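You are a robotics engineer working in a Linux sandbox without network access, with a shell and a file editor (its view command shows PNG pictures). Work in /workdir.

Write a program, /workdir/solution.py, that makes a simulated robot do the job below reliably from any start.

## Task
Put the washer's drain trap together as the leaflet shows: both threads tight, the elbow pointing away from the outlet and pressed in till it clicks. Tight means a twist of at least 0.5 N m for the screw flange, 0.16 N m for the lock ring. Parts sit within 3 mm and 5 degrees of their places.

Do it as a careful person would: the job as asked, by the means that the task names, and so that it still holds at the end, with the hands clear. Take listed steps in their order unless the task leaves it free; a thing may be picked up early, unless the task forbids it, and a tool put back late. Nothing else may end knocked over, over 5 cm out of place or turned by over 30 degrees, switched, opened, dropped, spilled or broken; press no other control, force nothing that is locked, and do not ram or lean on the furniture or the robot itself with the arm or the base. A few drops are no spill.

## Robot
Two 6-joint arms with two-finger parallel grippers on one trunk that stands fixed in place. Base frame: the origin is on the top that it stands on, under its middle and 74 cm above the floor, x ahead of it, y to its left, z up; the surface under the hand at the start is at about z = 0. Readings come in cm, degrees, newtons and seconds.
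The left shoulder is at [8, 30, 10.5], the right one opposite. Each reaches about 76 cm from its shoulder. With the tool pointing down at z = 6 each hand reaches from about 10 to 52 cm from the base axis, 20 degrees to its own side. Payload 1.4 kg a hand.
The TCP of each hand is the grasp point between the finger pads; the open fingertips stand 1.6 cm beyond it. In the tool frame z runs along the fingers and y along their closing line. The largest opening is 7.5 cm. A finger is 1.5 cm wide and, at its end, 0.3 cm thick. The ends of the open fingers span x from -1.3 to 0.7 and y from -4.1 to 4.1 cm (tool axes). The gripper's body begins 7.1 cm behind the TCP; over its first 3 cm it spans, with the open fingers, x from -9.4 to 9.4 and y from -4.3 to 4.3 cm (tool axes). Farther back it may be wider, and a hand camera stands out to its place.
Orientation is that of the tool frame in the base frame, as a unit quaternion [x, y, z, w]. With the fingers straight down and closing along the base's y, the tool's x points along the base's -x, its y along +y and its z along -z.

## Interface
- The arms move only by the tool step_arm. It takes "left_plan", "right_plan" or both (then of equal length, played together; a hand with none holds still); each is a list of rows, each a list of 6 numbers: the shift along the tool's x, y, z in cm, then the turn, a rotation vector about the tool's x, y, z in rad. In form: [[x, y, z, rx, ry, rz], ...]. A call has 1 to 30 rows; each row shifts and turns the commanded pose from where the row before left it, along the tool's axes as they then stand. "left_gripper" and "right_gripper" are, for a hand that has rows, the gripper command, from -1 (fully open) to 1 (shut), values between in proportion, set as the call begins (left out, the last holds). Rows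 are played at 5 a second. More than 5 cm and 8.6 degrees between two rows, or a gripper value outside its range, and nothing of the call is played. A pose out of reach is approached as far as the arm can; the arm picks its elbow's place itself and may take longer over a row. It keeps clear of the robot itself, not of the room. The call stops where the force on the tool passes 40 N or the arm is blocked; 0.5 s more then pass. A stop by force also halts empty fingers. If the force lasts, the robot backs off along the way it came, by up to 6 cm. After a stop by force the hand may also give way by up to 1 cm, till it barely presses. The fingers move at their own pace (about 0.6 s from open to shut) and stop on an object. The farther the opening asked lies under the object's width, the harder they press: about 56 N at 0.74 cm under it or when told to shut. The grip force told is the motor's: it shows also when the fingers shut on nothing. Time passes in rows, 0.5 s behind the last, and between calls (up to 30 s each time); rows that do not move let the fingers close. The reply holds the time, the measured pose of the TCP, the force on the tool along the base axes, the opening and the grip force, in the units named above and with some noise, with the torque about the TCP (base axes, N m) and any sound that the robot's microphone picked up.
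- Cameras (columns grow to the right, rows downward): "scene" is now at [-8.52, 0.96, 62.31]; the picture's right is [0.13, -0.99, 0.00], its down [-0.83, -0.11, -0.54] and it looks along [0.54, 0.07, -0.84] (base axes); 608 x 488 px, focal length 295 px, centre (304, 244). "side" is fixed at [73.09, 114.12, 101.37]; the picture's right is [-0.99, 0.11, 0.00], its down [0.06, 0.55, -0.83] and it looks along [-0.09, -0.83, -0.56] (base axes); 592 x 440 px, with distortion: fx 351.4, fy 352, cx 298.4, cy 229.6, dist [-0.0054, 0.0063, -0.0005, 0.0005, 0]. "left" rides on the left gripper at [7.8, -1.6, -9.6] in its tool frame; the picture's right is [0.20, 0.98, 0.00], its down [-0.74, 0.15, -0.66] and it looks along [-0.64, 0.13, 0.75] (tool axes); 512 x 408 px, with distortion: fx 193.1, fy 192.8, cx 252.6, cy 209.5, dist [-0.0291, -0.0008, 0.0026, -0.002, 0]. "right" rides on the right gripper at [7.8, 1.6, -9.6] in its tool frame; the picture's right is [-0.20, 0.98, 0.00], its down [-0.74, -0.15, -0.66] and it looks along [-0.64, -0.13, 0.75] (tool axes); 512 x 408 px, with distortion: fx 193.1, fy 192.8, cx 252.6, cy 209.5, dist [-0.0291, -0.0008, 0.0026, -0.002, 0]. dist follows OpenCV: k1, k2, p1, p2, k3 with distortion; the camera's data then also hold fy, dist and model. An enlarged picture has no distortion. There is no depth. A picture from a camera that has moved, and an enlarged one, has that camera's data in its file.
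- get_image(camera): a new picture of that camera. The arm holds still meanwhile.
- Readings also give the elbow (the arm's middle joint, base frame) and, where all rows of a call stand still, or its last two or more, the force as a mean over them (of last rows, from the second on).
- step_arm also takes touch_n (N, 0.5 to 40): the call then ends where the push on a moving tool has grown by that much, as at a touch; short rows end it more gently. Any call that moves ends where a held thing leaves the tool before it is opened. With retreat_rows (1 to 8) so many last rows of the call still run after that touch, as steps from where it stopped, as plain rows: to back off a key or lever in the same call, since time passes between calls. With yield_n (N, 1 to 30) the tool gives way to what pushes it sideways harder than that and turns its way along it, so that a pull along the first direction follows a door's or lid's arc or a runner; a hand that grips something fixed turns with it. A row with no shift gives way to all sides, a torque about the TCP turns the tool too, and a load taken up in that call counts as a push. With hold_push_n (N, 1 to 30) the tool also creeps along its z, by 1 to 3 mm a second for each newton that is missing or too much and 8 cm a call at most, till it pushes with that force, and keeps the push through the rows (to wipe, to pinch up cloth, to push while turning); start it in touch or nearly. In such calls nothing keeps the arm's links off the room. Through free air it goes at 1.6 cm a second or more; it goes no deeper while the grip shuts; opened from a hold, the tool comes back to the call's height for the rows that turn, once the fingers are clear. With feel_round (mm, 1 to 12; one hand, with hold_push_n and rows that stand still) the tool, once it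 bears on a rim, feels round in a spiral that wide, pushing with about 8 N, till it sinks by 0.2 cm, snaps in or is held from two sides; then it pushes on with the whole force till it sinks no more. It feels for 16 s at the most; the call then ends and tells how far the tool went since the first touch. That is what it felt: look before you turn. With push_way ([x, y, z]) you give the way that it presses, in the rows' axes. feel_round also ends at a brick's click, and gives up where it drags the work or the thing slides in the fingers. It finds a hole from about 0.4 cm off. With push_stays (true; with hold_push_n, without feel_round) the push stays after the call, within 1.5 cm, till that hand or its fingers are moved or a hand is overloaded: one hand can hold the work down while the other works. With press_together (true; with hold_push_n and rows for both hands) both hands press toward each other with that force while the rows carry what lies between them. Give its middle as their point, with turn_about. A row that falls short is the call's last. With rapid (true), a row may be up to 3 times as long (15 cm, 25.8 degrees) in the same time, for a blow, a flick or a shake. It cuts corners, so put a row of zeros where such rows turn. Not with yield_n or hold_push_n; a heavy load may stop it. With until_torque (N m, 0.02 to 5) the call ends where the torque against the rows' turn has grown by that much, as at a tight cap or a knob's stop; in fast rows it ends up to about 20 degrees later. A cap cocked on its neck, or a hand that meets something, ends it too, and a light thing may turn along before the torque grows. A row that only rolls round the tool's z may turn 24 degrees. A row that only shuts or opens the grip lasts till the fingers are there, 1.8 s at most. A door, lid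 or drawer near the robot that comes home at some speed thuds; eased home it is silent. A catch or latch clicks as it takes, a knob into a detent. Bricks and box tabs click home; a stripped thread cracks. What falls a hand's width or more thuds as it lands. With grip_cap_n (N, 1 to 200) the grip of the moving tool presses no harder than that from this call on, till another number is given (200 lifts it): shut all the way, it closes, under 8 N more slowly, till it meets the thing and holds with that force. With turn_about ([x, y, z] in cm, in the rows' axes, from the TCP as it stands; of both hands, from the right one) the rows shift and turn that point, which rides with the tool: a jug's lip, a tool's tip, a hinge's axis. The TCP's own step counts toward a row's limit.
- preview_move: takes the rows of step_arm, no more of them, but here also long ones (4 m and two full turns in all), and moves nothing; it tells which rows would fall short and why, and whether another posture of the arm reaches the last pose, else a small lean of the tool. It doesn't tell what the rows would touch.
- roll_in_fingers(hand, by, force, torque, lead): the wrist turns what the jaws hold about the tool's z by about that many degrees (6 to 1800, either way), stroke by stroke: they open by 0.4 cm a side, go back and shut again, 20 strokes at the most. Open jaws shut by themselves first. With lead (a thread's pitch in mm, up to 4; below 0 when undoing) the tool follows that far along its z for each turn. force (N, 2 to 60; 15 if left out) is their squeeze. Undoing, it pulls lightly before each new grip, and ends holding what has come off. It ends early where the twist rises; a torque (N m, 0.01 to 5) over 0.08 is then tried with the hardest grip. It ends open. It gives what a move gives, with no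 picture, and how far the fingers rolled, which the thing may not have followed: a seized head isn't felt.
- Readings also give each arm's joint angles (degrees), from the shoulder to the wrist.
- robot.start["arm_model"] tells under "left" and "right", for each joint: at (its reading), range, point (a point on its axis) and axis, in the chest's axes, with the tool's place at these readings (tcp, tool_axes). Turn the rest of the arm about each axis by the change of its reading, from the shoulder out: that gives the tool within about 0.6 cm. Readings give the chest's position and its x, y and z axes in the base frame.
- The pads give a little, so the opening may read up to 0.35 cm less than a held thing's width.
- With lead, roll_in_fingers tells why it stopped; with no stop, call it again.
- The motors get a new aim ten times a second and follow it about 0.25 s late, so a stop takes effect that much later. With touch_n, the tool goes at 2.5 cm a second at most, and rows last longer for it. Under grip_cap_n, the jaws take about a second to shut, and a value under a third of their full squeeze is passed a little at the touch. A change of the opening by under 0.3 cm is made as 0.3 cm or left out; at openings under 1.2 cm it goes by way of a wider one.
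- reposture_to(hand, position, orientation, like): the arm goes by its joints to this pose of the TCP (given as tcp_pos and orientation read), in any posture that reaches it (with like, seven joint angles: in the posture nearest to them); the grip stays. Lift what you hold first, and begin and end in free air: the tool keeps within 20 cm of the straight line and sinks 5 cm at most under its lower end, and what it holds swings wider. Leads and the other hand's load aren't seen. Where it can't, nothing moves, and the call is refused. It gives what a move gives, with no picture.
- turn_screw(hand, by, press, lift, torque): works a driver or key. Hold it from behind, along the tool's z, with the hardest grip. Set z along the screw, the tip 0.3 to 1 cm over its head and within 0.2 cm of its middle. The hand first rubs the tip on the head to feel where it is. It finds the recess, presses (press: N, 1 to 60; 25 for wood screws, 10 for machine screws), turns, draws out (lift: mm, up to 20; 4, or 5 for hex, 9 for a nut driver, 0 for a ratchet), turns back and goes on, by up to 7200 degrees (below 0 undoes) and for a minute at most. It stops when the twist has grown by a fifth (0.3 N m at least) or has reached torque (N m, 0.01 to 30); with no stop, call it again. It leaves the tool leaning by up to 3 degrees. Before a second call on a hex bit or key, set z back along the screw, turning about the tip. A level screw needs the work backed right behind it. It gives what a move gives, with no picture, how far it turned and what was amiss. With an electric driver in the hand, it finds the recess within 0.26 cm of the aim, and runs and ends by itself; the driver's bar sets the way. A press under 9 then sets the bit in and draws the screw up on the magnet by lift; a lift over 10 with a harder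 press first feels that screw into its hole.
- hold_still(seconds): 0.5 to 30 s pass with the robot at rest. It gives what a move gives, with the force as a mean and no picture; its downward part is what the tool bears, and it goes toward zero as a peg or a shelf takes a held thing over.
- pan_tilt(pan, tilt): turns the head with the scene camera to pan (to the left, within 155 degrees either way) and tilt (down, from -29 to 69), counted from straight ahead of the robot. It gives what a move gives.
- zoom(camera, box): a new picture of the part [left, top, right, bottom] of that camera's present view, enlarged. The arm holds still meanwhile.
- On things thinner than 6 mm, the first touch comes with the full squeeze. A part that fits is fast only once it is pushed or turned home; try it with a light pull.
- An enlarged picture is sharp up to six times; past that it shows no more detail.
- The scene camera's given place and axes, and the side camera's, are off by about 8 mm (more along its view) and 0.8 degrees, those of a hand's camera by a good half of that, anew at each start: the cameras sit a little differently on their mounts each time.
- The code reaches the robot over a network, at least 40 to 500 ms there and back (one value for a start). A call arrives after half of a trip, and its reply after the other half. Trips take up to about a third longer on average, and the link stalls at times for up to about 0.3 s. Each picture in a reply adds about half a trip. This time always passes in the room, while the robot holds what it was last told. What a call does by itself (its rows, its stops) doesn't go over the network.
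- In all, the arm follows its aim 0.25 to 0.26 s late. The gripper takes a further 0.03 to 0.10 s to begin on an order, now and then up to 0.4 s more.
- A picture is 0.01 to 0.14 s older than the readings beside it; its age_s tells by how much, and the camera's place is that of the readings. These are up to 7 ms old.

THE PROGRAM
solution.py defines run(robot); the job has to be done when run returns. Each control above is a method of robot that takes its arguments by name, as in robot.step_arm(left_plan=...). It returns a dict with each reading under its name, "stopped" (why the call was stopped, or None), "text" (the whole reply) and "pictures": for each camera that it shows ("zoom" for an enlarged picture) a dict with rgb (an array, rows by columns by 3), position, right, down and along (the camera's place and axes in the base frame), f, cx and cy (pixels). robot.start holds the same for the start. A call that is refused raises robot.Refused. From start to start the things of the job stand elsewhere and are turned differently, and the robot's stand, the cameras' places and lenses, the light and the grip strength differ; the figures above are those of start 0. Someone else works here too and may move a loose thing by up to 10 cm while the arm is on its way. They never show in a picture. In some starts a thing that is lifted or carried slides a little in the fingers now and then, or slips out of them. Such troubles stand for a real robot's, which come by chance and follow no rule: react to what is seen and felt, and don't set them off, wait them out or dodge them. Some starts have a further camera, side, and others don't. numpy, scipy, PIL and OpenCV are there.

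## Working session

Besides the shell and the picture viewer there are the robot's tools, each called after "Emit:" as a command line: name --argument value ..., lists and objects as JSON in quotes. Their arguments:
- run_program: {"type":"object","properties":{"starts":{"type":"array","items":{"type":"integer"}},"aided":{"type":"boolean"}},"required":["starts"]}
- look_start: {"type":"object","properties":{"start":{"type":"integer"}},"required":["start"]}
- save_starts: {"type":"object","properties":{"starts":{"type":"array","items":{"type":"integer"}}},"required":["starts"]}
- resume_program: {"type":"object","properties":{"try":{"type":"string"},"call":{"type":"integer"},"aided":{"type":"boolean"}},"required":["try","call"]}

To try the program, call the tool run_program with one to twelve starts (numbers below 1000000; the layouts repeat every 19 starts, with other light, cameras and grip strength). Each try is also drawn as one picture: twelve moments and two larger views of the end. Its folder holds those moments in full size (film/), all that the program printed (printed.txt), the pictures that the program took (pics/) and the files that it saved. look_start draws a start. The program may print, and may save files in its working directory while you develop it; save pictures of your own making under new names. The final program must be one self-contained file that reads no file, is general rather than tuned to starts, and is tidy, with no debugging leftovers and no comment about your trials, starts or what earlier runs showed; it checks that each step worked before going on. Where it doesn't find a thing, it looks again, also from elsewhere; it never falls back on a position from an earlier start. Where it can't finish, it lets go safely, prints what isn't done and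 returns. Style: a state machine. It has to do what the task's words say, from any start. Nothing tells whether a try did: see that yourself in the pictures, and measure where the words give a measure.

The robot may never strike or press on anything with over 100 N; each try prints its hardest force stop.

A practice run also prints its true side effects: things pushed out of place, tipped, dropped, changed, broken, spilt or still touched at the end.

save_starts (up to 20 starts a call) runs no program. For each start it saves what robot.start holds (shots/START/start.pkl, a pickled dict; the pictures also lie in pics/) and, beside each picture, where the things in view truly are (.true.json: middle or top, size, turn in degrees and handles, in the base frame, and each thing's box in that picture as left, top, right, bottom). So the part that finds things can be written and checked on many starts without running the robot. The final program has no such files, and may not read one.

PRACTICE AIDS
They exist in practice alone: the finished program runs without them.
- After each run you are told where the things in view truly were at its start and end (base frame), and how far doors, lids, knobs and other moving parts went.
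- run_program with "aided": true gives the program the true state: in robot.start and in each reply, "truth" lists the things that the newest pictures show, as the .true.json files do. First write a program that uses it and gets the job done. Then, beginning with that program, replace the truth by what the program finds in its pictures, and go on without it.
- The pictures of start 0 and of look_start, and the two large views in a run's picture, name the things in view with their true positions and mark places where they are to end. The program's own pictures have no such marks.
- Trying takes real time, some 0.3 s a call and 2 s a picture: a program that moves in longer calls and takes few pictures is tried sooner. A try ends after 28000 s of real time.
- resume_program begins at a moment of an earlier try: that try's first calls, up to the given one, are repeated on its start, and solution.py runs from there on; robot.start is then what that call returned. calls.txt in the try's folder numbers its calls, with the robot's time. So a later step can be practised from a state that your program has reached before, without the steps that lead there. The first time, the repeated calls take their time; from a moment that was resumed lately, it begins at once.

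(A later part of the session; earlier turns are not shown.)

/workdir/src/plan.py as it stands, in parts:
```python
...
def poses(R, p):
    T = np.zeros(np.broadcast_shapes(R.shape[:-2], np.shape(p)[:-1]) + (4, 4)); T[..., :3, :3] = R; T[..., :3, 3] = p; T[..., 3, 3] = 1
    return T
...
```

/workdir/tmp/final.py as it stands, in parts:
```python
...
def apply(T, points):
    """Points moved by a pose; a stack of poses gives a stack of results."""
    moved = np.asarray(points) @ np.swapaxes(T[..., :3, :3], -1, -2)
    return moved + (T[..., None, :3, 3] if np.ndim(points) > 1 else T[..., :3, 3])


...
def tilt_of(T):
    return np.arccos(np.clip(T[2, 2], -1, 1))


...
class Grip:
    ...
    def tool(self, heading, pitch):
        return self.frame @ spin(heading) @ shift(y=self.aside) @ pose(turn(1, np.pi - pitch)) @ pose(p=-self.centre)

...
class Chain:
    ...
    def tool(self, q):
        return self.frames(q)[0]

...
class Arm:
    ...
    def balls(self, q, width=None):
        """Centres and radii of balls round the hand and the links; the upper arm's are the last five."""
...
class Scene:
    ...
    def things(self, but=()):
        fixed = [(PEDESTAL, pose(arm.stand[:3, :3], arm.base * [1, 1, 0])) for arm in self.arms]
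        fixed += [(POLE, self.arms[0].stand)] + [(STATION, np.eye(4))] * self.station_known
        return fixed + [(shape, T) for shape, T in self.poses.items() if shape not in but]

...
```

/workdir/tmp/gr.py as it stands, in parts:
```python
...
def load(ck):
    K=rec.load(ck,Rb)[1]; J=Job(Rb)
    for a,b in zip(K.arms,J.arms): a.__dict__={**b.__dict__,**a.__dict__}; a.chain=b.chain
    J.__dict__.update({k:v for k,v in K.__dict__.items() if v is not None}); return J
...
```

```bash
cd /workdir; sed -n '80,160p' runs/040_start47/out.txt | cut -c1-230; cd tmp; cat > t47.py <<'E'
from gr import *
J=load('../runs/040_start47/ck_0130_cup_recover.pkl')
arm=J.arm
print(arm.side, arm.q/DEG, arm.tool.round(2))
c,r=arm.balls(arm.q)
for sh,T in J.things():
    g=sh.gap(apply(inv(T),c[:-5]),50)-r[:-5]
    k=g.argmin(); print(getattr(sh,'name','fix'),apply(T,sh.centre),'tilt%.0f'%(tilt_of(T)/DEG),'%.2f'%g[k],'ball(tool)',apply(inv(arm.tool),c[k]),r[k], 'thing in tool',apply(inv(arm.tool),apply(T,sh.centre)))
T=J.poses[PIPE]; print('pipe top in tool', apply(inv(arm.tool)@T,np.array([0,0,9.4])),apply(inv(arm.tool)@T,np.array([0,0,0])))
E
python t47.py
```

```text
== #74 cup pick cpu31 wall220 t138
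  #75 l n13  tool(-12.61 29.39 29.96 t132.9@19 y18) w7.50 g0 F[ 0.2 -1.5 -3.1] M[ 0.04 -0.09  0.02] 
  #76 r n1 open7.4  tool(2.06 -18.30 16.22 t162.6@26 y37) w7.50 g0 F[-4.5 -1.  -2.3] M[ 0.01 -0.1  -0.08] 
  #77 preview right q[33. 17. 90. 45.  3. -2.] True
  #78 r n3  tool(4.00 -15.81 15.37 t154.5@30 y31) w7.50 g0 F[4.4 2.5 2.4] M[0.03 0.1  0.  ] 
  #79 fit cup v1 s0.63 e65 sh1.00 (4.74 -15.17 0.81 t0.5@19 y0) c[  4.76 -15.16   3.61] from(4.76 -15.23 0.78 t0.4@17 y0) TRUE [  4.8 -15.2   3.7] t0 y158.0
  #80 r n6  tool(4.13 -15.76 9.54 t153.6@30 y30) w7.50 g0 F[-0.1 -1.3  1. ] M[ 0.    0.08 -0.02] 
  #81 fit cup v1 s0.67 e61 sh0.98 (4.72 -15.16 0.85 t0.5@25 y0) c[  4.74 -15.15   3.65] from(4.74 -15.17 0.81 t0.5@19 y0) TRUE [  4.8 -15.2   3.7] t0 y158.0
  #82 r n2  tool(4.10 -15.73 8.40 t153.6@30 y30) w7.50 g0 F[ 0.1 -1.4  2. ] M[-0.04  0.07  0.09] 
  #83 r n1  tool(4.23 -15.50 8.14 t153.4@30 y30) w7.50 g0 F[-1.4 -1.4  1.1] M[0.   0.06 0.08] 
  #84 r n3  tool(4.25 -15.45 7.32 t153.2@30 y30) w7.50 g0 F[ 0.8 -0.7  1.8] M[-0.03  0.09  0.04] 
  #85 r n1  tool(4.24 -15.45 6.68 t153.7@30 y30) w7.50 g0 F[-0.8 -1.4  2. ] M[-0.04  0.06  0.  ] 
  #86 r n4 open0.0 {'grip_cap_n': 15} tool(4.24 -15.46 6.63 t153.8@30 y30) w5.70 g0 F[-1.4 -0.4 -0.2] M[ 0.   -0.02  0.  ] 
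  #87 r n2  tool(4.24 -15.45 6.62 t153.8@30 y30) w5.62 g14 F[-1.7 -0.9 -0.1] M[ 0.02 -0.01 -0.02] 
  #88 r n6  tool(4.25 -15.44 9.82 t154.3@30 y30) w5.62 g13 F[-0.1  0.4 -2.8] M[ 0.02 -0.04 -0.01] 
  #89 fit cup v1 s0.62 e51 sh0.91 (4.56 -15.28 4.00 t1.3@35 y-0) c[  4.61 -15.24   6.8 ] from(4.68 -15.17 4.03 t1.0@29 y-0) TRUE [  4.6 -15.3   6.9] t1 y158.0
== #89 cup carry cpu32 wall248 t157
  #90 r n6  tool(5.25 -10.30 19.02 t148.0@34 y32) w5.66 g0 F[-5.1 -2.9 -2.7] M[ 0.13 -0.04 -0.03] 
PRINT Setback: the right hand lost what it held.
   at send:195 < send:20 < follow:229 < swing:238 < take:164 < travel:159 < carry:129
== #91 cup recover cpu32 wall255 t161
  #93 r n1  tool(4.88 -9.91 18.84 t148.9@34 y30) w0.94 g0 F[-1.4 -0.2 -0.5] M[-0.04 -0.04 -0.01] 
  #94 r n1 open1.9  tool(4.88 -9.91 18.84 t148.9@34 y30) w1.98 g0 F[-0.4 -0.3 -0.3] M[-0.06  0.01 -0.03] 
  #95 r n6  tool(4.86 -9.77 23.12 t147.7@34 y30) w1.98 g0 F[-5.2 -5.2 -4.4] M[ 0.05 -0.05  0.06] 
== #95 cup find_again cpu32 wall259 t166
  #96 r n13  tool(0.67 -11.00 19.87 t158.6@2 y-113) w1.98 g0 F[4.1 6.  2.7] M[ 0.11  0.01 -0.06] 
  #98 r n4  tool(4.73 -16.58 17.26 t162.1@53 y-0) w1.98 g0 F[5.1 3.  3.3] M[-0.06  0.05 -0.07] 
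  #99 fit cup v1 s0.27 e4 sh1.00 (5.49 -14.08 0.86 t1.8@-5 y-0) c[  5.57 -14.09   3.66] from(5.61 -14.14 0.90 t0.0@0 y0) TRUE [  5.8 -14.2   3.8] t90 y-180.0
  #99 fit cup v1 s0.64 e20 sh1.00 (5.68 -16.93 3.68 t89.6@91 y-179) c[  5.65 -14.13   3.7 ] from(5.61 -16.94 3.76 t90.0@90 y180) TRUE [  5.8 -14.2   3.8] t90 y-180.0
  #99 fit cup v1 s0.43 e9 sh0.95 (5.75 -13.74 6.43 t175.3@-128 y-77) c[  5.61 -13.92   3.64] from(5.63 -13.48 7.10 t162.0@-90 y180) TRUE [  5.8 -14.2   3.8] t90 y-180.0
== #99 cup pick cpu33 wall272 t171
PRINT Setback: no way to take the cup.
   at approach:240 < pick:112
== #99 cup recover cpu34 wall273 t171
  #100 r n1  tool(4.64 -16.18 17.29 t161.0@58 y9) w1.98 g0 F[3.6 1.7 2.3] M[-0.04  0.05 -0.06] 
  #101 r n1 open3.0  tool(4.65 -16.18 17.28 t161.1@58 y9) w2.98 g0 F[3.6 3.2 3.1] M[-0.05  0.1  -0.01] 
  #102 r n6  tool(3.94 -16.64 21.28 t160.5@57 y7) w2.98 g0 F[-4.2 -3.9 -5.4] M[ 0.06 -0.02  0.06] 
== #102 cup find_again cpu34 wall278 t177
  #103 r n4  tool(-2.15 -13.77 18.47 t168.4@19 y-90) w2.98 g0 F[2.9 4.5 3.8] M[-0.03  0.09 -0.03] 
  #105 r n7  tool(4.37 -15.49 15.82 t166.7@86 y84) w2.98 g0 F[-5.5 -2.9 -3. ] M[-0.02 -0.06  0.02] 
  #106 fit cup v1 s0.26 e1 sh1.00 (5.92 -14.06 0.91 t5.1@-167 y0) c[  5.67 -14.12   3.7 ] from(6.72 -14.55 1.72 t18.0@180 y-90) TRUE [  5.8 -14.2   3.8] t90 y-180.0
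  #106 fit cup v1 s0.66 e21 sh1.00 (5.83 -16.94 3.68 t89.4@91 y-179) c[  5.79 -14.14   3.72] from(5.80 -16.90 3.76 t90.0@90 y180) TRUE [  5.8 -14.2   3.8] t90 y-180.0
  #106 fit cup v1 s0.37 e6 sh0.95 (4.73 -14.53 6.84 t160.1@12 y-67) c[  5.66 -14.33   4.21] from(5.34 -13.70 7.10 t162.0@-68 y-158) TRUE [  5.8 -14.2   3.8] t90 y-180.0
== #106 cup pick cpu36 wall291 t181
PRINT Setback: no way to take the cup.
   at approach:240 < pick:112
== #106 cup recover cpu36 wall292 t181
  #107 r n1  tool(4.07 -15.43 15.84 t166.3@90 y92) w2.98 g0 F[-2.9 -2.5 -1.9] M[ 0.   -0.02 -0.01] 
  #108 r n1 open4.0  tool(4.06 -15.42 15.84 t166.3@90 y92) w3.98 g0 F[-2.9 -1.8 -2.8] M[ 0.01 -0.02  0.  ] 
  #109 r n6  tool(4.00 -19.02 17.46 t166.6@91 y96) w3.98 g0 F[5.3 3.4 2.5] M[-0.01 -0.07 -0.06] 
== #109 cup find_again cpu36 wall297 t187
  #110 r n7  tool(-0.61 -16.11 16.93 t163.9@26 y-76) w3.98 g0 F[3.6 4.1 2.5] M[-0.01  0.12  0.  ] 
  #112 r n15  tool(5.77 -18.01 16.85 t165.5@43 y59) w3.98 g0 F[-5.2 -2.  -3. ] M[-0.01 -0.07  0.03] 
  #113 fit cup v1 s0.19 e-10 sh1.00 (5.98 -14.34 1.93 t18.9@-169 y-68) c[  5.09 -14.52   4.58] from(5.39 -13.41 1.72 t18.0@-135 y-45) TRUE [  5.8 -14.2   3.8] t90 y-180.0
  #113 fit cup v1 s0.64 e43 sh1.00 (5.73 -11.47 3.78 t89.7@-90 y0) c[  5.76 -14.27   3.79] from(5.84 -17.08 3.76 t90.0@90 y180) TRUE [  5.8 -14.2   3.8] t90 y-180.0
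  #113 fit cup v1 s0.32 e3 sh0.92 (4.63 -14.65 7.04 t160.6@10 y-70) c[  5.54 -14.48   4.4 ] from(4.62 -14.59 7.10 t162.0@-0 y-90) TRUE [  5.8 -14.2   3.8] t90 y-180.0
== #113 cup pick cpu38 wall308 t194
  #114 r n1 open7.4  tool(5.63 -17.85 16.87 t165.6@45 y64) w7.38 g0 F[-7.4 -2.2 -4. ] M[-0.01 -0.07  0.02] 
  #115 preview right q[ 23.  37.  63.  86.  -5. 108.] True
  #116 r n16  tool(6.66 -16.34 9.12 t170.3@165 y57) w7.38 g0 F[0.5 0.1 1.1] M[-0.03 -0.05  0.08] 
  #117 fit cup v1 s0.63 e22 sh1.00 (5.41 -11.49 3.75 t89.8@-89 y1) c[  5.44 -14.29   3.77] from(5.73 -11.47 3.78 t89.7@-90 y0) TRUE [  5.8 -14.2   3.8] t90 y-180.0
  #118 r n2  tool(6.22 -16.50 7.39 t169.2@168 y65) w7.38 g0 F[7.3 3.2 0.3] M[-0.12  0.02  0.04] 
  #119 fit cup v1 s0.63 e22 sh1.00 (5.40 -11.49 3.71 t89.8@-89 y1) c[  5.43 -14.29   3.72] from(5.41 -11.49 3.75 t89.8@-89 y1) TRUE [  5.8 -14.2   3.8] t90 y-180.0
  #120 r n2  tool(6.01 -16.29 6.08 t169.2@165 y61) w7.38 g0 F[7.1 1.9 0.3] M[0.02 0.07 0.08] 
  #121 r n1  tool(5.88 -16.35 6.29 t169.4@165 y59) w7.38 g0 F[6.7 3.3 1.7] M[0.01 0.03 0.03] 
  #122 r n3  tool(5.90 -16.17 5.69 t169.9@163 y55) w7.38 g0 F[7.7 2.4 2.4] M[-0.2   0.21  0.07] 
  #123 r n1  tool(5.88 -16.15 5.79 t170.0@163 y55) w7.38 g0 F[3.4 2.1 7. ] M[-0.44  0.26  0.11] 
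  #124 r n1  tool(5.79 -16.19 5.75 t169.9@163 y55) w7.38 g0 F[1.9 1.7 8.9] M[-0.58  0.31  0.13] 
  #125 r n1  tool(5.83 -16.18 5.74 t169.9@163 y56) w7.38 g0 F[-0.4  1.  10.5] M[-0.79  0.45  0.16] 
  #126 r n1  tool(5.82 -16.18 5.75 t169.9@163 y56) w7.38 g0 F[ 1.1  0.9 12.4] M[-0.88  0.55  0.15] 
  #127 r n1  tool(5.80 -16.19 5.74 t169.9@163 y56) w7.38 g0 F[ 2.3  1.6 13.5] M[-0.99  0.65  0.16] 
  #128 r n1  tool(5.79 -16.19 5.74 t169.8@163 y56) w7.38 g0 F[ 1.5  0.6 12.8] M[-0.97  0.6   0.16] 
  #129 r n1  tool(5.78 -16.19 5.74 t169.8@163 y57) w7.38 g0 F[ 3.1  1.4 14.1] M[-1.1   0.74  0.17] 
  #130 r n1  tool(5.80 -16.22 5.72 t169.9@164 y57) w7.38 g0 F[ 4.   2.8 16. ] M[-1.08  0.75  0.11] 
PRINT Setback: the fingers did not get round the cup.
   at seize:255 < pick:114
== #130 cup recover cpu38 wall341 t213
  #131 r n1  tool(5.74 -16.25 5.57 t169.9@166 y61) w7.38 g0 F[-0.9 -1.1  1.2] M[-0.1   0.15  0.06] 
  #132 r n1 open7.5  tool(5.75 -16.25 5.58 t169.9@165 y61) w7.38 g0 F[2.9 0.9 2.1] M[-0.11  0.12  0.02] 
  #133 r n6  tool(6.49 -16.44 9.65 t170.2@163 y56) w7.38 g0 F[-8.  -2.7 -2.6] M[ 0.07 -0.06 -0.08] 
== #133 cup find_again cpu38 wall349 t216Traceback (most recent call last):
  File "/workdir/tmp/t47.py", line 2, in <module>
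    J=load('../runs/040_start47/ck_0130_cup_recover.pkl')
  File "/workdir/tmp/gr.py", line 9, in load
    K=rec.load(ck,Rb)[1]; J=Job(Rb)
      ~~~~~~~~^^^^^^^
  File "/workdir/rec.py", line 48, in load
    return U(open(path,'rb')).load()
           ~~~~~~~~~~~~~~~~~~~~~~~^^
AttributeError: Can't get attribute 'Refused' on <module '__main__' from '/workdir/tmp/t47.py'>
```

```bash
cd /workdir; cat rec.py; cd tmp; sed -i 's/^from gr import \*/from gr import *\nRefused=KeyError/' t47.py; python t47.py
```

```text
"dev: records calls; replays them offline"
import pickle,copy
class Rec:
    def __init__(s,robot):
        s.r=robot; s.start=robot.start; s.Refused=robot.Refused; s.i=0; s.f=open('log.pkl','wb'); s.truth={}; s.put(('start',{},robot.start))
    def put(s,e):
        pickle.dump(e,s.f); s.f.flush()
        if isinstance(e[2],dict):
            for t in e[2].get('truth') or []: s.truth[t['name']]=t
    def __getattr__(s,n):
        f=getattr(s.r,n)
        def g(**k):
            try: r=f(**k)
            except s.Refused as x: s.put((n,k,str(x))); s.i+=1; raise
            s.i+=1; s.put((n,k,r)); return r
        return g
    def save(s): s.f.close()
def entries(path):
    with open(path,'rb') as f:
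        while True:
            try: e=pickle.load(f)
            except EOFError: return
            if isinstance(e,list): yield from e
            else: yield e
class Replay:
    class Refused(Exception): pass
    def __init__(s,path,skip=0):
        s.log=entries(path); s.start=next(s.log)[2]; s.i=0
        for _ in range(skip): s.start=next(s.log)[2]
    def __getattr__(s,n):
        def g(**k):
            s.i+=1; e=next(s.log); assert e[0]==n,(s.i,e[0],n)
            if isinstance(e[2],str): raise s.Refused(e[2])
            return e[2]
        return g
def names():
    import d_things,f_scene
    return {k:v for m in (d_things,f_scene) for k,v in vars(m).items() if isinstance(v,d_things.Shape)}
def dump(obj,path,robot=None):
    N={id(v):k for k,v in names().items()}; N[id(robot)]='robot'
    class P(pickle.Pickler):
        def persistent_id(s,o): return N.get(id(o)) if o is not None else None
    with open(path,'wb') as f: P(f).dump(obj)
def load(path,robot=None):
    N=names(); N['robot']=robot
    class U(pickle.Unpickler):
        def persistent_load(s,k): return N[k]
    return U(open(path,'rb')).load()
TRUE={'cup':'water seal cup','gasket':'flange gasket','flange':'screw flange','pipe':'odour pipe','basket':'lint basket','lock ring':'lock ring','bush':'rubber bush','elbow':'hose elbow'}
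right [ 23.4  36.8  58.8  90.2  -4.4 107.7] [[  0.    1.   -0.2   5.8]
 [  1.    0.    0.1 -16.2]
 [  0.1  -0.2  -1.    5.7]
 [  0.    0.    0.    1. ]]
fix [-30.5  22.8   7. ] tilt0 27.51 ball(tool) [ 0.5 -3.8  1.8] 0.15 thing in tool [ 39.  -35.7   6.8]
fix [-30.1 -37.2   7. ] tilt0 19.89 ball(tool) [-11.  -18.9 -23.2] 4.6 thing in tool [-21.  -35.8   3.8]
fix [-36.3  -7.3  37.5] tilt0 25.30 ball(tool) [-11.  -18.9 -23.2] 4.6 thing in tool [ 10.5 -46.8 -23.8]
fix [-2.  0.  5.] tilt0 2.27 ball(tool) [-0.6  3.8  1.8] 0.15 thing in tool [16.2 -7.5  2.8]
gasket [ 3.6 21.   2.3] tilt0 25.41 ball(tool) [  8.5   1.7 -10. ] 2.0 thing in tool [37.  -1.4  5.5]
pipe [  2.  -25.5   5.5] tilt1 0.54 ball(tool) [-5.1 -4.8 -4.4] 1.1 thing in tool [-9.3 -3.8  0.4]
basket [-21.  15.   2.] tilt81 30.16 ball(tool) [  2.    0.9 -11.6] 1.1 thing in tool [ 31.  -25.6   9.7]
lock ring [-16.4  26.1   2.6] tilt15 39.82 ball(tool) [  8.5   1.7 -10. ] 2.0 thing in tool [ 42.1 -21.1   8.9]
bush [-23.2   4.8   1.2] tilt2 29.90 ball(tool) [ 0.5 -3.8  1.8] 0.15 thing in tool [ 20.7 -27.6  10.4]
flange [-12.5 -21.5   3.3] tilt1 9.29 ball(tool) [-0.6 -3.8  1.7] 0.15 thing in tool [ -5.4 -17.7   5.2]
elbow [-21.8  -4.    2.1] tilt93 21.86 ball(tool) [ 0.5 -3.8  1.8] 0.15 thing in tool [ 12.  -26.5   8.8]
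cup [  5.4 -14.3   3.7] tilt90 0.77 ball(tool) [-0.6 -3.8  1.7] 0.15 thing in tool [ 1.8 -0.   2.1]
pipe top in tool [-9.  -4.6 -4.2] [-9.5 -3.1  5.1]
```

```bash
cd /workdir; cat tmp/ins.py; for s in 31 27 34 35 24 36 22 23 32; do echo "--- $s"; grep -n "PRINT" runs/040_start$s/out.txt | cut -c1-110; done
```

```text
import re,sys,glob
import numpy as np
part=sys.argv[1]; nm={'lockring':'lock ring'}.get(part,part)
for d in sorted(sum([glob.glob('runs/%s_start*'%r) for r in sys.argv[2:]],[])):
    L=open(d+'/out.txt').read().split('\n'); fit=None; tool=None; cur=None
    for l in L:
        m=re.search(r'#(\d+) fit %s v(\d) s([\d.]+).*?\(([-\d.]+) ([-\d.]+) ([-\d.]+) t([\d.]+)@(-?\d+)'%nm,l)
        if m:
            f=(int(m[1]),*map(float,m.groups()[3:7]))
            if cur is not None and (not cur['fits'] or cur['fits'][-1][0]!=f[0]): cur['fits'].append(f); cur['tools'].append(tool)
            fit=f
        m=re.search(r'#\d+ ([lr]) n\d+ .*tool\(([-\d.]+) ([-\d.]+) ([-\d.]+) t([\d.]+)@(-?\d+).*F\[([^\]]*)\]',l)
        if m: tool=(m[1],*map(float,m.groups()[1:6]),float(m[7].split()[2]))
        if l.startswith('=='):
            if cur is not None:
                ok='let_go' in l; t0=cur['tool']
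                print(d[-2:],cur['n'],t0[0],'OK ' if ok else 'NO ','p%.0f@%.0f'%(180-t0[4],t0[5]),'(%.2f %.2f %.2f t%.1f)'%cur['fit'][1:],' '.join('>(%.2f %.2f %.2f t%.1f|dp%.1f F%.0f)'%(*f[1:],t0[4]-t[4],t[6]) for f,t in list(zip(cur['fits'],cur['tools']))[:3]))
                cur=None
            if ' %s insert'%part in l: cur=dict(n=l.split()[1],fit=fit,tool=tool,fits=[],tools=[])
--- 31
501:PRINT Setback: the basket caught on its way in.
550:PRINT Setback: the basket caught on its way in.
660:PRINT Setback: the lock ring is not seen on the trap.
679:PRINT Setback: the lock ring is not in its place.
922:PRINT Setback: the elbow sits badly in the fingers.
995:PRINT Setback: the elbow caught on its way in.
1039:PRINT Setback: the elbow caught on its way in.
1078:PRINT Setback: the elbow caught on its way in.
1115:PRINT Setback: the elbow caught on its way in.
1175:PRINT Setback: the fingers did not get round the elbow.
1182:PRINT Setback: the right arm was stopped.
1259:PRINT The drain trap is put together.
--- 27
867:PRINT Setback: the elbow caught on its way in.
903:PRINT Setback: the elbow caught on its way in.
993:PRINT The drain trap is put together.
--- 34
502:PRINT Setback: the basket caught on its way in.
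542:PRINT Setback: the basket caught on its way in.
895:PRINT Setback: the fingers did not take the elbow.
953:PRINT The drain trap is put together.
--- 35
703:PRINT Setback: the bush caught on its way in.
749:PRINT Setback: the bush caught on its way in.
809:PRINT Setback: the bush caught on its way in.
856:PRINT Setback: the bush could not be lined up.
1047:PRINT The drain trap is put together.
--- 24
762:PRINT Setback: the elbow sits badly in the fingers.
890:PRINT The drain trap is put together.
--- 36
647:PRINT Setback: the right arm cannot reach.
751:PRINT Setback: no way to take the elbow.
808:PRINT The drain trap is put together.
--- 22
552:PRINT Setback: no room for the fingers at the lock ring.
911:PRINT The drain trap is put together.
--- 23
85:PRINT Setback: no way to take the cup.
885:PRINT The drain trap is put together.
--- 32
769:PRINT Setback: the right hand lost what it held.
793:PRINT Setback: the left arm cannot get there.
815:PRINT Setback: no room for the fingers at the elbow.
844:PRINT Setback: the elbow sits badly in the fingers.
867:PRINT Setback: the elbow is not where it was.
997:PRINT The drain trap is put together.
```

```bash
cd /workdir; for p in basket bush elbow; do echo $p; python tmp/ins.py $p 040; done
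```

```text
basket
22 #398 r OK  p87@30 (0.09 -0.04 14.96 t0.4) >(0.23 0.02 13.99 t1.0|dp0.3 F2) >(0.25 0.05 13.97 t1.9|dp0.5 F1) >(0.13 0.15 13.92 t1.8|dp-0.8 F-0)
23 #403 r OK  p22@40 (0.03 0.05 15.12 t0.5) >(0.06 -0.09 13.98 t0.3|dp0.0 F2) >(0.14 -0.02 13.33 t0.6|dp0.0 F3) >(0.00 0.01 12.39 t0.9|dp0.3 F2)
24 #396 l OK  p27@-38 (0.07 0.08 15.47 t0.8) >(0.10 0.03 13.76 t0.3|dp-0.3 F4) >(0.10 0.07 12.34 t0.8|dp-0.7 F3)
27 #423 l OK  p26@-50 (-0.10 -0.08 15.12 t0.2) >(-0.04 -0.16 14.05 t0.1|dp0.2 F4) >(-0.02 -0.11 13.93 t0.7|dp0.8 F5) >(0.21 0.13 13.95 t0.8|dp1.0 F4)
29 #376 r OK  p27@40 (0.08 0.03 15.09 t0.3) >(0.10 0.02 13.71 t0.2|dp-0.5 F5) >(0.06 -0.07 12.35 t0.8|dp-0.9 F3)
30 #351 r OK  p21@41 (0.06 0.04 14.95 t1.0) >(0.08 0.03 13.91 t1.0|dp0.2 F4) >(0.08 0.09 13.21 t0.4|dp0.6 F3) >(0.05 0.09 12.33 t1.0|dp1.0 F3)
31 #389 r NO  p21@48 (-0.03 0.10 15.08 t0.1) >(0.03 0.07 14.06 t0.4|dp0.0 F4) >(0.23 0.09 13.98 t1.0|dp0.9 F5) >(0.22 0.19 13.96 t1.5|dp1.0 F3)
31 #428 r NO  p20@51 (0.09 -0.04 15.00 t0.2) >(0.19 -0.09 13.98 t0.3|dp0.3 F4) >(0.14 0.01 13.77 t0.3|dp0.8 F4) >(0.14 0.06 13.86 t0.7|dp1.3 F-1)
31 #458 r OK  p21@53 (-0.01 0.08 15.07 t0.5) >(0.03 0.08 14.01 t0.4|dp0.2 F2) >(0.13 0.06 13.71 t0.3|dp0.8 F3) >(0.14 0.03 13.59 t0.5|dp0.9 F-2)
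32 #426 r OK  p26@30 (0.07 0.03 14.94 t0.1) >(0.18 0.05 14.01 t0.2|dp0.4 F3) >(0.02 -0.05 13.37 t0.2|dp0.3 F4) >(0.03 0.01 12.33 t0.4|dp0.0 F2)
34 #363 r NO  p27@41 (-0.00 -0.00 15.02 t0.6) >(0.01 0.02 13.93 t0.5|dp-0.1 F3) >(0.06 0.07 13.72 t0.8|dp0.2 F3) >(0.10 0.13 14.03 t0.8|dp0.5 F5)
34 #394 r NO  p27@40 (0.06 -0.00 15.19 t0.8) >(0.04 0.01 13.78 t0.6|dp-0.3 F4) >(0.08 0.06 13.69 t0.8|dp1.6 F6) >(-0.07 0.14 13.45 t0.7|dp1.2 F3)
34 #428 r OK  p27@40 (-0.05 -0.06 15.23 t1.3) >(0.06 -0.03 13.83 t1.4|dp0.0 F2) >(0.02 -0.00 12.28 t0.5|dp0.8 F2)
35 #346 r OK  p22@39 (0.04 0.02 15.24 t0.3) >(0.14 0.02 13.96 t0.2|dp0.1 F4) >(0.02 0.03 13.73 t0.2|dp0.1 F3) >(-0.07 0.11 13.14 t0.4|dp-0.3 F4)
36 #349 r OK  p27@41 (0.01 0.01 15.05 t0.3) >(0.10 0.05 13.92 t0.4|dp0.1 F3) >(0.00 0.02 13.57 t0.2|dp0.1 F2) >(-0.01 0.03 12.91 t0.2|dp0.3 F2)
bush
22 #636 l OK  p26@-41 (-0.09 -0.02 16.80 t0.1) >(-0.09 -0.03 15.89 t0.2|dp0.1 F3) >(-0.06 -0.07 15.31 t0.4|dp0.1 F4)
23 #602 r OK  p20@42 (0.03 -0.06 16.95 t0.6) >(0.02 -0.04 16.13 t0.9|dp0.7 F6) >(0.06 0.01 15.63 t0.2|dp0.0 F1)
24 #580 l OK  p27@-52 (0.03 0.01 16.79 t0.9) >(0.00 -0.00 15.87 t0.1|dp0.3 F4) >(-0.02 -0.06 15.45 t0.2|dp0.3 F4)
27 #619 l OK  p28@-45 (-0.00 -0.07 16.94 t1.9) >(-0.08 -0.10 16.20 t0.6|dp0.8 F5) >(-0.02 -0.04 16.09 t0.5|dp0.9 F6) >(-0.03 -0.01 15.52 t1.6|dp0.3 F4)
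29 #559 l OK  p24@-56 (0.10 -0.00 16.56 t0.2) >(0.06 -0.05 15.66 t0.4|dp0.0 F4)
30 #529 r OK  p21@44 (-0.09 -0.01 16.89 t0.6) >(-0.00 -0.04 16.03 t0.0|dp0.3 F3) >(0.03 0.01 15.46 t0.0|dp0.4 F3)
31 #720 l OK  p26@-41 (-0.05 0.01 16.70 t0.1) >(-0.04 -0.01 15.75 t0.1|dp0.2 F3)
32 #592 r OK  p17@35 (0.11 -0.04 16.84 t0.1) >(0.05 -0.05 16.12 t0.3|dp0.7 F4) >(0.08 0.02 15.51 t0.1|dp0.3 F1)
34 #628 r OK  p26@41 (-0.04 0.01 16.99 t1.2) >(-0.07 0.02 15.82 t1.1|dp-0.1 F3) >(-0.02 -0.00 15.24 t0.7|dp0.0 F4)
35 #545 r NO  p22@50 (0.03 -0.00 16.86 t0.5) >(0.03 -0.04 16.04 t0.5|dp0.7 F4) >(0.51 0.27 16.35 t1.8|dp2.0 F4) >(0.34 0.37 16.45 t1.5|dp1.7 F4)
35 #575 r NO  p21@53 (-0.06 0.07 16.99 t0.6) >(-0.08 0.01 16.15 t0.5|dp0.5 F5) >(0.47 0.24 16.34 t1.6|dp2.0 F4) >(0.22 0.26 16.63 t1.3|dp1.3 F1)
35 #618 r NO  p22@54 (0.11 0.04 17.32 t0.9) >(0.09 0.01 16.14 t1.1|dp0.3 F6) >(0.19 0.44 16.35 t1.4|dp0.2 F2) >(0.39 0.41 16.36 t1.2|dp0.1 F3)
35 #699 r OK  p21@45 (0.05 -0.02 17.04 t0.5) >(0.06 -0.01 15.78 t0.4|dp0.0 F4)
36 #544 r OK  p16@26 (0.08 0.06 16.90 t0.5) >(0.04 0.03 15.76 t0.2|dp-0.1 F3)
elbow
22 #677 r OK  p94@93 (0.06 0.06 17.44 t0.9) >(0.09 0.06 16.96 t1.2|dp0.4 F3) >(-0.02 0.11 15.77 t1.3|dp-0.5 F1)
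23 #649 r OK  p95@79 (0.00 0.01 17.56 t0.3) >(-0.01 -0.03 16.69 t0.5|dp0.1 F3) >(0.09 -0.05 16.08 t0.9|dp0.3 F3) >(0.01 -0.01 15.50 t0.7|dp0.4 F3)
24 #661 r OK  p94@88 (0.05 -0.03 17.64 t0.4) >(0.15 0.01 17.02 t0.9|dp0.6 F4) >(-0.02 0.04 15.89 t1.0|dp-0.3 F1)
27 #671 r NO  p42@75 (0.03 -0.04 17.81 t2.2) >(-0.01 0.06 17.02 t1.9|dp0.6 F4) >(0.63 0.19 17.12 t1.3|dp-0.3 F-3) >(0.32 0.04 16.98 t0.7|dp-0.3 F-3)
27 #695 r NO  p41@60 (0.01 0.07 17.70 t0.8) >(0.01 0.06 16.96 t0.9|dp0.7 F4) >(0.15 0.07 16.94 t0.3|dp0.9 F-2) >(0.14 0.14 17.05 t0.9|dp1.6 F-2)
27 #728 r OK  p42@59 (0.00 0.08 17.62 t0.1) >(0.02 0.07 16.94 t0.7|dp0.5 F4) >(0.04 0.09 16.22 t0.4|dp-0.1 F-2) >(-0.00 0.05 15.52 t0.6|dp-0.4 F4)
29 #607 l OK  p94@-86 (-0.10 0.07 17.63 t0.3) >(-0.11 0.05 16.56 t0.4|dp0.1 F2) >(-0.01 0.01 15.98 t0.1|dp-0.2 F2) >(-0.02 -0.01 15.59 t0.5|dp-0.5 F3)
30 #576 r OK  p96@71 (-0.07 0.04 17.69 t0.2) >(-0.03 0.05 16.52 t0.5|dp0.0 F3) >(0.05 0.14 16.25 t1.2|dp0.8 F4) >(0.07 0.09 15.78 t0.8|dp0.5 F1)
31 #784 r NO  p94@32 (-0.06 0.06 17.84 t0.3) >(-0.00 0.04 16.91 t1.2|dp1.1 F3) >(0.19 0.01 17.02 t0.7|dp1.0 F0) >(0.15 -0.07 16.91 t0.5|dp0.8 F-1)
31 #809 r NO  p95@33 (0.04 0.00 17.86 t0.2) >(0.06 -0.02 16.63 t0.3|dp0.3 F2) >(0.05 0.00 16.46 t1.6|dp0.8 F2) >(0.20 -0.05 16.64 t1.0|dp0.5 F-2)
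31 #843 r NO  p96@33 (0.08 0.07 17.84 t0.5) >(0.09 0.03 16.89 t1.3|dp0.6 F3) >(0.10 0.15 17.02 t1.0|dp0.3 F-0) >(0.19 0.14 17.05 t0.4|dp-0.1 F-2)
31 #872 r NO  p95@33 (-0.08 0.05 17.76 t0.2) >(-0.03 0.09 17.02 t1.3|dp1.0 F4) >(0.18 -0.01 16.98 t0.2|dp0.1 F-0) >(0.09 0.31 17.13 t0.7|dp0.6 F-1)
31 #903 r OK  p96@33 (0.02 -0.07 17.79 t0.2) >(0.01 -0.13 16.47 t0.7|dp-0.1 F3) >(0.12 -0.03 15.86 t1.1|dp-0.7 F2) >(0.14 -0.01 15.75 t0.3|dp0.1 F4)
32 #740 r OK  p89@79 (0.08 -0.07 17.98 t0.7) >(-0.01 -0.03 16.41 t1.1|dp0.3 F0) >(0.04 0.13 16.24 t0.5|dp0.3 F1) >(-0.01 0.07 15.50 t0.3|dp-0.2 F-2)
34 #674 l OK  p99@-73 (-0.09 -0.01 17.53 t0.1) >(-0.01 -0.05 16.95 t0.6|dp0.6 F2) >(0.00 0.03 16.09 t0.6|dp-0.3 F-2)
35 #738 r OK  p95@77 (-0.05 -0.07 17.71 t0.3) >(0.10 -0.09 16.56 t0.3|dp0.1 F3) >(0.13 0.04 15.94 t0.2|dp-0.1 F3) >(0.01 0.04 15.42 t0.7|dp-0.1 F3)
36 #581 r OK  p95@80 (0.09 -0.03 17.70 t0.5) >(0.18 -0.03 16.97 t1.6|dp0.6 F3) >(0.12 0.18 17.01 t1.1|dp0.8 F2) >(-0.15 0.10 15.93 t1.2|dp-0.6 F-0)
```

```bash
cd /workdir; sed -n '628,700p' runs/040_start31/out.txt | cut -c1-200
```

```text
  #514 r n5  tool(-0.05 -0.75 17.03 t128.4@40 y40) w5.80 g22 F[2.3 4.3 2.3] M[-0.03  0.07 -0.06] 
  #515 r n5  tool(-0.16 -0.83 16.86 t127.9@40 y41) w5.80 g23 F[2.  3.8 1.6] M[-0.03  0.05 -0.07] 
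  #516 r n5  tool(-0.03 -0.63 17.15 t127.6@40 y41) w5.80 g22 F[2.6 3.8 1.9] M[-0.07  0.05 -0.08] 
  #517 r n5  tool(-0.10 -0.70 17.04 t127.7@40 y41) w5.80 g23 F[2.1 4.5 2. ] M[-0.07  0.04 -0.08] 
  #518 fit station v1 s0.62 e118 sh0.43 (-0.19 0.34 0.15 t0.5@-60 y-1) c from(0.00 0.00 0.00 t0.0@0 y0) 
  #519 fit station v1 s0.45 e69 sh0.55 (0.23 0.05 0.01 t1.0@-154 y-0) c from(0.00 0.00 0.00 t0.0@0 y0) 
  #519 fit lock ring v2 s0.49 e18 sh0.88 (0.14 0.05 15.39 t1.7@-149 y170) c[ 0.09  0.02 17.09] from(0.11 -0.05 15.28 t0.1@114 y170) TRUE [ 0.3 -0.1 17. ] t3 y170.0
  #520 r n5  tool(-0.19 -0.62 16.86 t129.1@41 y41) w5.80 g23 F[1.2 4.  1.8] M[-0.07  0.03 -0.07] 
  #521 fit station v1 s0.63 e117 sh0.42 (-0.17 0.34 0.13 t0.4@-61 y-1) c from(0.00 0.00 0.00 t0.0@0 y0) 
  #522 fit station v1 s0.59 e114 sh0.54 (0.15 0.05 0.06 t0.1@178 y-0) c from(0.00 0.00 0.00 t0.0@0 y0) 
  #522 fit lock ring v2 s0.47 e17 sh0.87 (0.03 0.11 15.17 t1.7@-126 y170) c[ 0.    0.06 16.87] from(-0.04 0.02 15.14 t0.3@149 y170) TRUE [ 0.2  0.  16.9] t1 y170.0
  #522 fit lock ring v2 s0.47 e17 sh0.87 (0.06 0.14 15.24 t3.9@-137 y170) c[-0.03  0.06 16.94] from(-0.04 0.02 15.14 t0.3@149 y170) TRUE [ 0.2  0.  16.9] t1 y170.0
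== #522 lockring insert cpu82 wall1665 t835
  #523 r n4  tool(-0.24 -0.61 15.97 t129.0@41 y41) w5.80 g22 F[0.6 3.  1.5] M[-0.04  0.05 -0.05] 
  #524 fit station v1 s0.64 e106 sh0.38 (-0.14 0.32 0.12 t0.4@-66 y-1) c from(0.00 0.00 0.00 t0.0@0 y0) 
  #525 fit station v1 s0.67 e122 sh0.47 (0.30 0.14 0.14 t0.1@-142 y-1) c from(0.00 0.00 0.00 t0.0@0 y0) 
  #525 fit lock ring v2 s0.49 e21 sh0.87 (0.07 0.12 14.28 t2.4@-143 y170) c[ 0.01  0.08 15.98] from(-0.02 0.06 14.26 t1.8@-124 y170) TRUE [ 0.2  0.  16. ] t1 y171.0
  #526 r n3  tool(-0.23 -0.52 15.58 t131.4@42 y43) w5.80 g22 F[-3.6 -3.2 -2.7] M[ 0.   -0.07 -0.02] 
  #527 fit station v1 s0.62 e93 sh0.35 (-0.10 0.29 0.11 t0.4@-79 y-1) c from(0.00 0.00 0.00 t0.0@0 y0) 
  #528 fit station v1 s0.63 e101 sh0.43 (0.28 0.09 0.06 t0.2@160 y-1) c from(0.00 0.00 0.00 t0.0@0 y0) 
  #528 fit lock ring v2 s0.44 e17 sh0.87 (0.05 0.09 13.87 t0.3@-43 y171) c[ 0.06  0.09 15.57] from(-0.05 0.09 13.80 t0.5@-16 y171) TRUE [ 0.3  0.  15.5] t2 y171.0
  #528 fit lock ring v2 s0.49 e21 sh0.91 (0.16 -0.08 13.82 t1.7@8 y171) c[ 0.21 -0.07 15.52] from(-0.05 0.09 13.80 t0.5@-16 y171) TRUE [ 0.3  0.  15.5] t2 y171.0
== #528 lockring let_go cpu84 wall1694 t842
  #529 r n1  tool(-0.20 -0.54 15.56 t131.5@42 y43) w5.80 g23 F[-3.4 -1.8 -2.7] M[ 0.03 -0.08 -0.05] 
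  #530 r n1 open6.6  tool(-0.21 -0.54 15.58 t131.5@42 y43) w6.58 g0 F[ 0.  -0.7 -0.1] M[0.01 0.   0.02] 
== #530 lockring withdraw cpu84 wall1712 t847
  #531 r n8  tool(0.26 -0.53 20.72 t131.3@42 y43) w6.58 g0 F[-3.  -1.6 -3.9] M[ 0.06 -0.03 -0.08] 
== #531 lockring check cpu84 wall1714 t849
  #532 fit station v1 s0.60 e90 sh0.36 (-0.09 0.27 0.11 t0.3@-70 y-1) c from(0.00 0.00 0.00 t0.0@0 y0) 
  #533 fit station v1 s0.70 e89 sh0.32 (0.25 0.21 0.07 t0.2@-98 y-0) c from(0.00 0.00 0.00 t0.0@0 y0) 
  #533 fit lock ring v2 s0.14 e-19 sh1.00 (0.32 0.10 13.89 t3.2@2 y171) c[ 0.42  0.1  15.59] from(0.16 -0.08 13.82 t1.7@8 y171) TRUE [ 1.7  0.8 15.2] t40 y164.0
  #533 fit lock ring v2 s0.14 e-18 sh1.00 (0.50 -0.04 13.82 t4.2@6 y171) c[ 0.62 -0.03 15.51] from(0.16 -0.08 13.82 t1.7@8 y171) TRUE [ 1.7  0.8 15.2] t40 y164.0
PRINT Setback: the lock ring is not seen on the trap.
   at check:203
== #533 lockring recover cpu85 wall1718 t849
  #534 r n1  tool(0.22 -0.58 20.57 t131.9@42 y43) w6.58 g0 F[-3.2 -2.4 -3. ] M[ 0.05 -0.04 -0.09] 
  #535 r n1 open7.5  tool(0.23 -0.59 20.60 t131.9@42 y43) w7.48 g0 F[-2.5 -1.2 -2.6] M[ 0.01 -0.04 -0.08] 
  #536 r n6  tool(0.69 -0.57 24.63 t131.7@42 y43) w7.48 g0 F[-3.9 -2.  -3.8] M[ 0.09 -0.05 -0.06] 
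== #536 lockring find_again cpu86 wall1724 t857
  #537 l n12  tool(-7.65 39.54 30.51 t130.4@20 y19) w1.54 g0 F[ 0.4 -2.2 -3.8] M[ 0.   -0.06 -0.02] 
  #538 r n12  tool(1.58 -6.93 25.16 t134.7@81 y-178) w7.48 g0 F[-4.9  0.3 -4.3] M[-0.03 -0.1   0.03] 
  #539 l n12  tool(-7.20 8.90 23.29 t128.4@-60 y-120) w1.54 g0 F[0.7 1.3 2.5] M[ 0.14  0.04 -0.02] 
  #540 fit station v1 s0.55 e127 sh0.60 (-0.01 0.11 0.06 t0.5@-56 y0) c from(0.00 0.00 0.00 t0.0@0 y0) 
  #541 fit station v1 s0.62 e225 sh0.80 (0.15 0.02 0.01 t0.4@95 y0) c from(0.00 0.00 0.00 t0.0@0 y0) 
  #541 fit lock ring v2 s0.14 e-18 sh0.96 (0.58 0.48 13.65 t1.6@144 y-0) c[ 0.54  0.5  15.35] from(0.00 0.00 14.75 t0.0@0 y0) TRUE [ 1.7  0.8 15.2] t40 y164.0
  #541 fit lock ring v2 s0.45 e20 sh1.00 (0.39 0.16 14.07 t43.5@24 y-4) c[ 1.46  0.64 15.3 ] from(0.00 0.00 14.75 t0.0@0 y0) TRUE [ 1.7  0.8 15.2] t40 y164.0
== #541 lockring check cpu91 wall1742 t867
  #542 fit station v1 s0.58 e108 sh0.43 (0.01 0.08 0.14 t0.4@-40 y-0) c from(0.00 0.00 0.00 t0.0@0 y0) 
  #543 fit station v1 s0.66 e190 sh0.55 (0.14 0.04 0.02 t0.3@84 y0) c from(0.00 0.00 0.00 t0.0@0 y0) 
  #543 fit lock ring v2 s0.45 e26 sh1.00 (0.44 0.23 13.96 t43.0@25 y0) c[ 1.49  0.71 15.2 ] from(0.39 0.16 14.07 t43.5@24 y-0) TRUE [ 1.7  0.8 15.2] t40 y164.0
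  #543 fit lock ring v2 s0.48 e31 sh1.00 (0.58 0.28 13.95 t39.6@24 y-0) c[ 1.57  0.72 15.26] from(0.39 0.16 14.07 t43.5@24 y-0) TRUE [ 1.7  0.8 15.2] t40 y164.0
PRINT Setback: the lock ring is not in its place.
== #543 lockring pick cpu93 wall1751 t867
  #544 r n11  tool(-7.30 -32.92 29.87 t134.3@-19 y-14) w7.48 g0 F[0.7 1.6 2.7] M[ 0.02 -0.08  0.03] 
  #545 l n1 open7.5  tool(-7.14 8.59 23.40 t127.8@-60 y-121) w7.48 g0 F[-0.3  2.2  0.3] M[ 0.07  0.03 -0.01] 
  #546 preview left q[-38.  21.  66.  73.  23. -31.] True
  #547 l n4  tool(2.70 5.01 23.28 t149.9@-80 y-152) w7.48 g0 F[-4.8  0.9 -4.7] M[ 0.03 -0.01  0.08] 
  #548 l n6  tool(1.31 2.76 18.05 t150.9@-84 y-159) w7.48 g0 F[ 5.1 -2.4  2.9] M[ 0.    0.02 -0.06] 
  #549 fit station v1 s0.65 e110 sh0.38 (-0.07 -0.05 0.09 t0.5@12 y-0) c from(0.00 0.00 0.00 t0.0@0 y0) 
  #550 l n2  tool(1.45 2.12 17.11 t150.8@-84 y-158) w7.48 g0 F[0.7 0.7 2.1] M[ 0.1   0.01 -0.02] 
  #551 l n1  tool(1.26 1.90 17.03 t150.6@-85 y-160) w7.48 g0 F[-2.4  2.  -0.4] M[ 0.06 -0.04  0.01] 
  #552 l n1  tool(1.17 1.80 17.03 t150.3@-85 y-161) w7.48 g0 F[ 0.5 -1.1 -0.6] M[0.05 0.01 0.02] 
  #553 l n1  tool(1.15 1.77 17.05 t150.2@-86 y-162) w7.48 g0 F[ 0.  -1.3 -1.3] M[0.06 0.01 0.02] 
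  #554 l n1  tool(1.16 1.78 17.04 t150.1@-86 y-162) w7.48 g0 F[-0.2 -0.1 -1.2] M[-0.01 -0.01  0.06] 
  #555 l n1  tool(1.23 1.85 17.04 t150.1@-86 y-161) w7.48 g0 F[ 2.9 -3.   0.8] M[0.01 0.03 0.04] 
  #556 l n1  tool(1.24 1.85 17.03 t150.1@-86 y-162) w7.48 g0 F[ 2.8 -2.2  0.1] M[0.01 0.02 0.08] 
  #557 l n1  tool(1.24 1.87 17.21 t149.9@-85 y-160) w7.48 g0 F[ 2.5 -1.1  0.5] M[-0.04  0.01  0.03] 
  #558 l n3  tool(1.32 1.58 16.19 t150.4@-84 y-159) w7.48 g0 F[-0.4 -0.3  1.2] M[ 0.01  0.05 -0.07] 
  #559 l n1  tool(1.22 1.22 15.84 t150.5@-85 y-160) w7.48 g0 F[-0.3  1.5  0.8] M[0.03 0.05 0.01] 
  #560 l n1  tool(0.99 0.98 15.72 t150.6@-85 y-160) w7.48 g0 F[-0.2  0.4  2.4] M[-0.04  0.04 -0.02] 
  #561 l n1  tool(1.01 0.94 15.64 t150.7@-85 y-160) w7.48 g0 F[-0.7 -0.6  0.6] M[0.06 0.06 0.04] 
  #562 l n1  tool(1.05 1.04 15.61 t150.7@-85 y-160) w7.48 g0 F[ 1.6 -2.9  0.9] M[-0.02 -0.03  0.07] 
  #563 l n1  tool(1.05 1.05 15.59 t150.7@-85 y-161) w7.48 g0 F[ 3.9 -2.6  1.3] M[0.03 0.04 0.04] 
```

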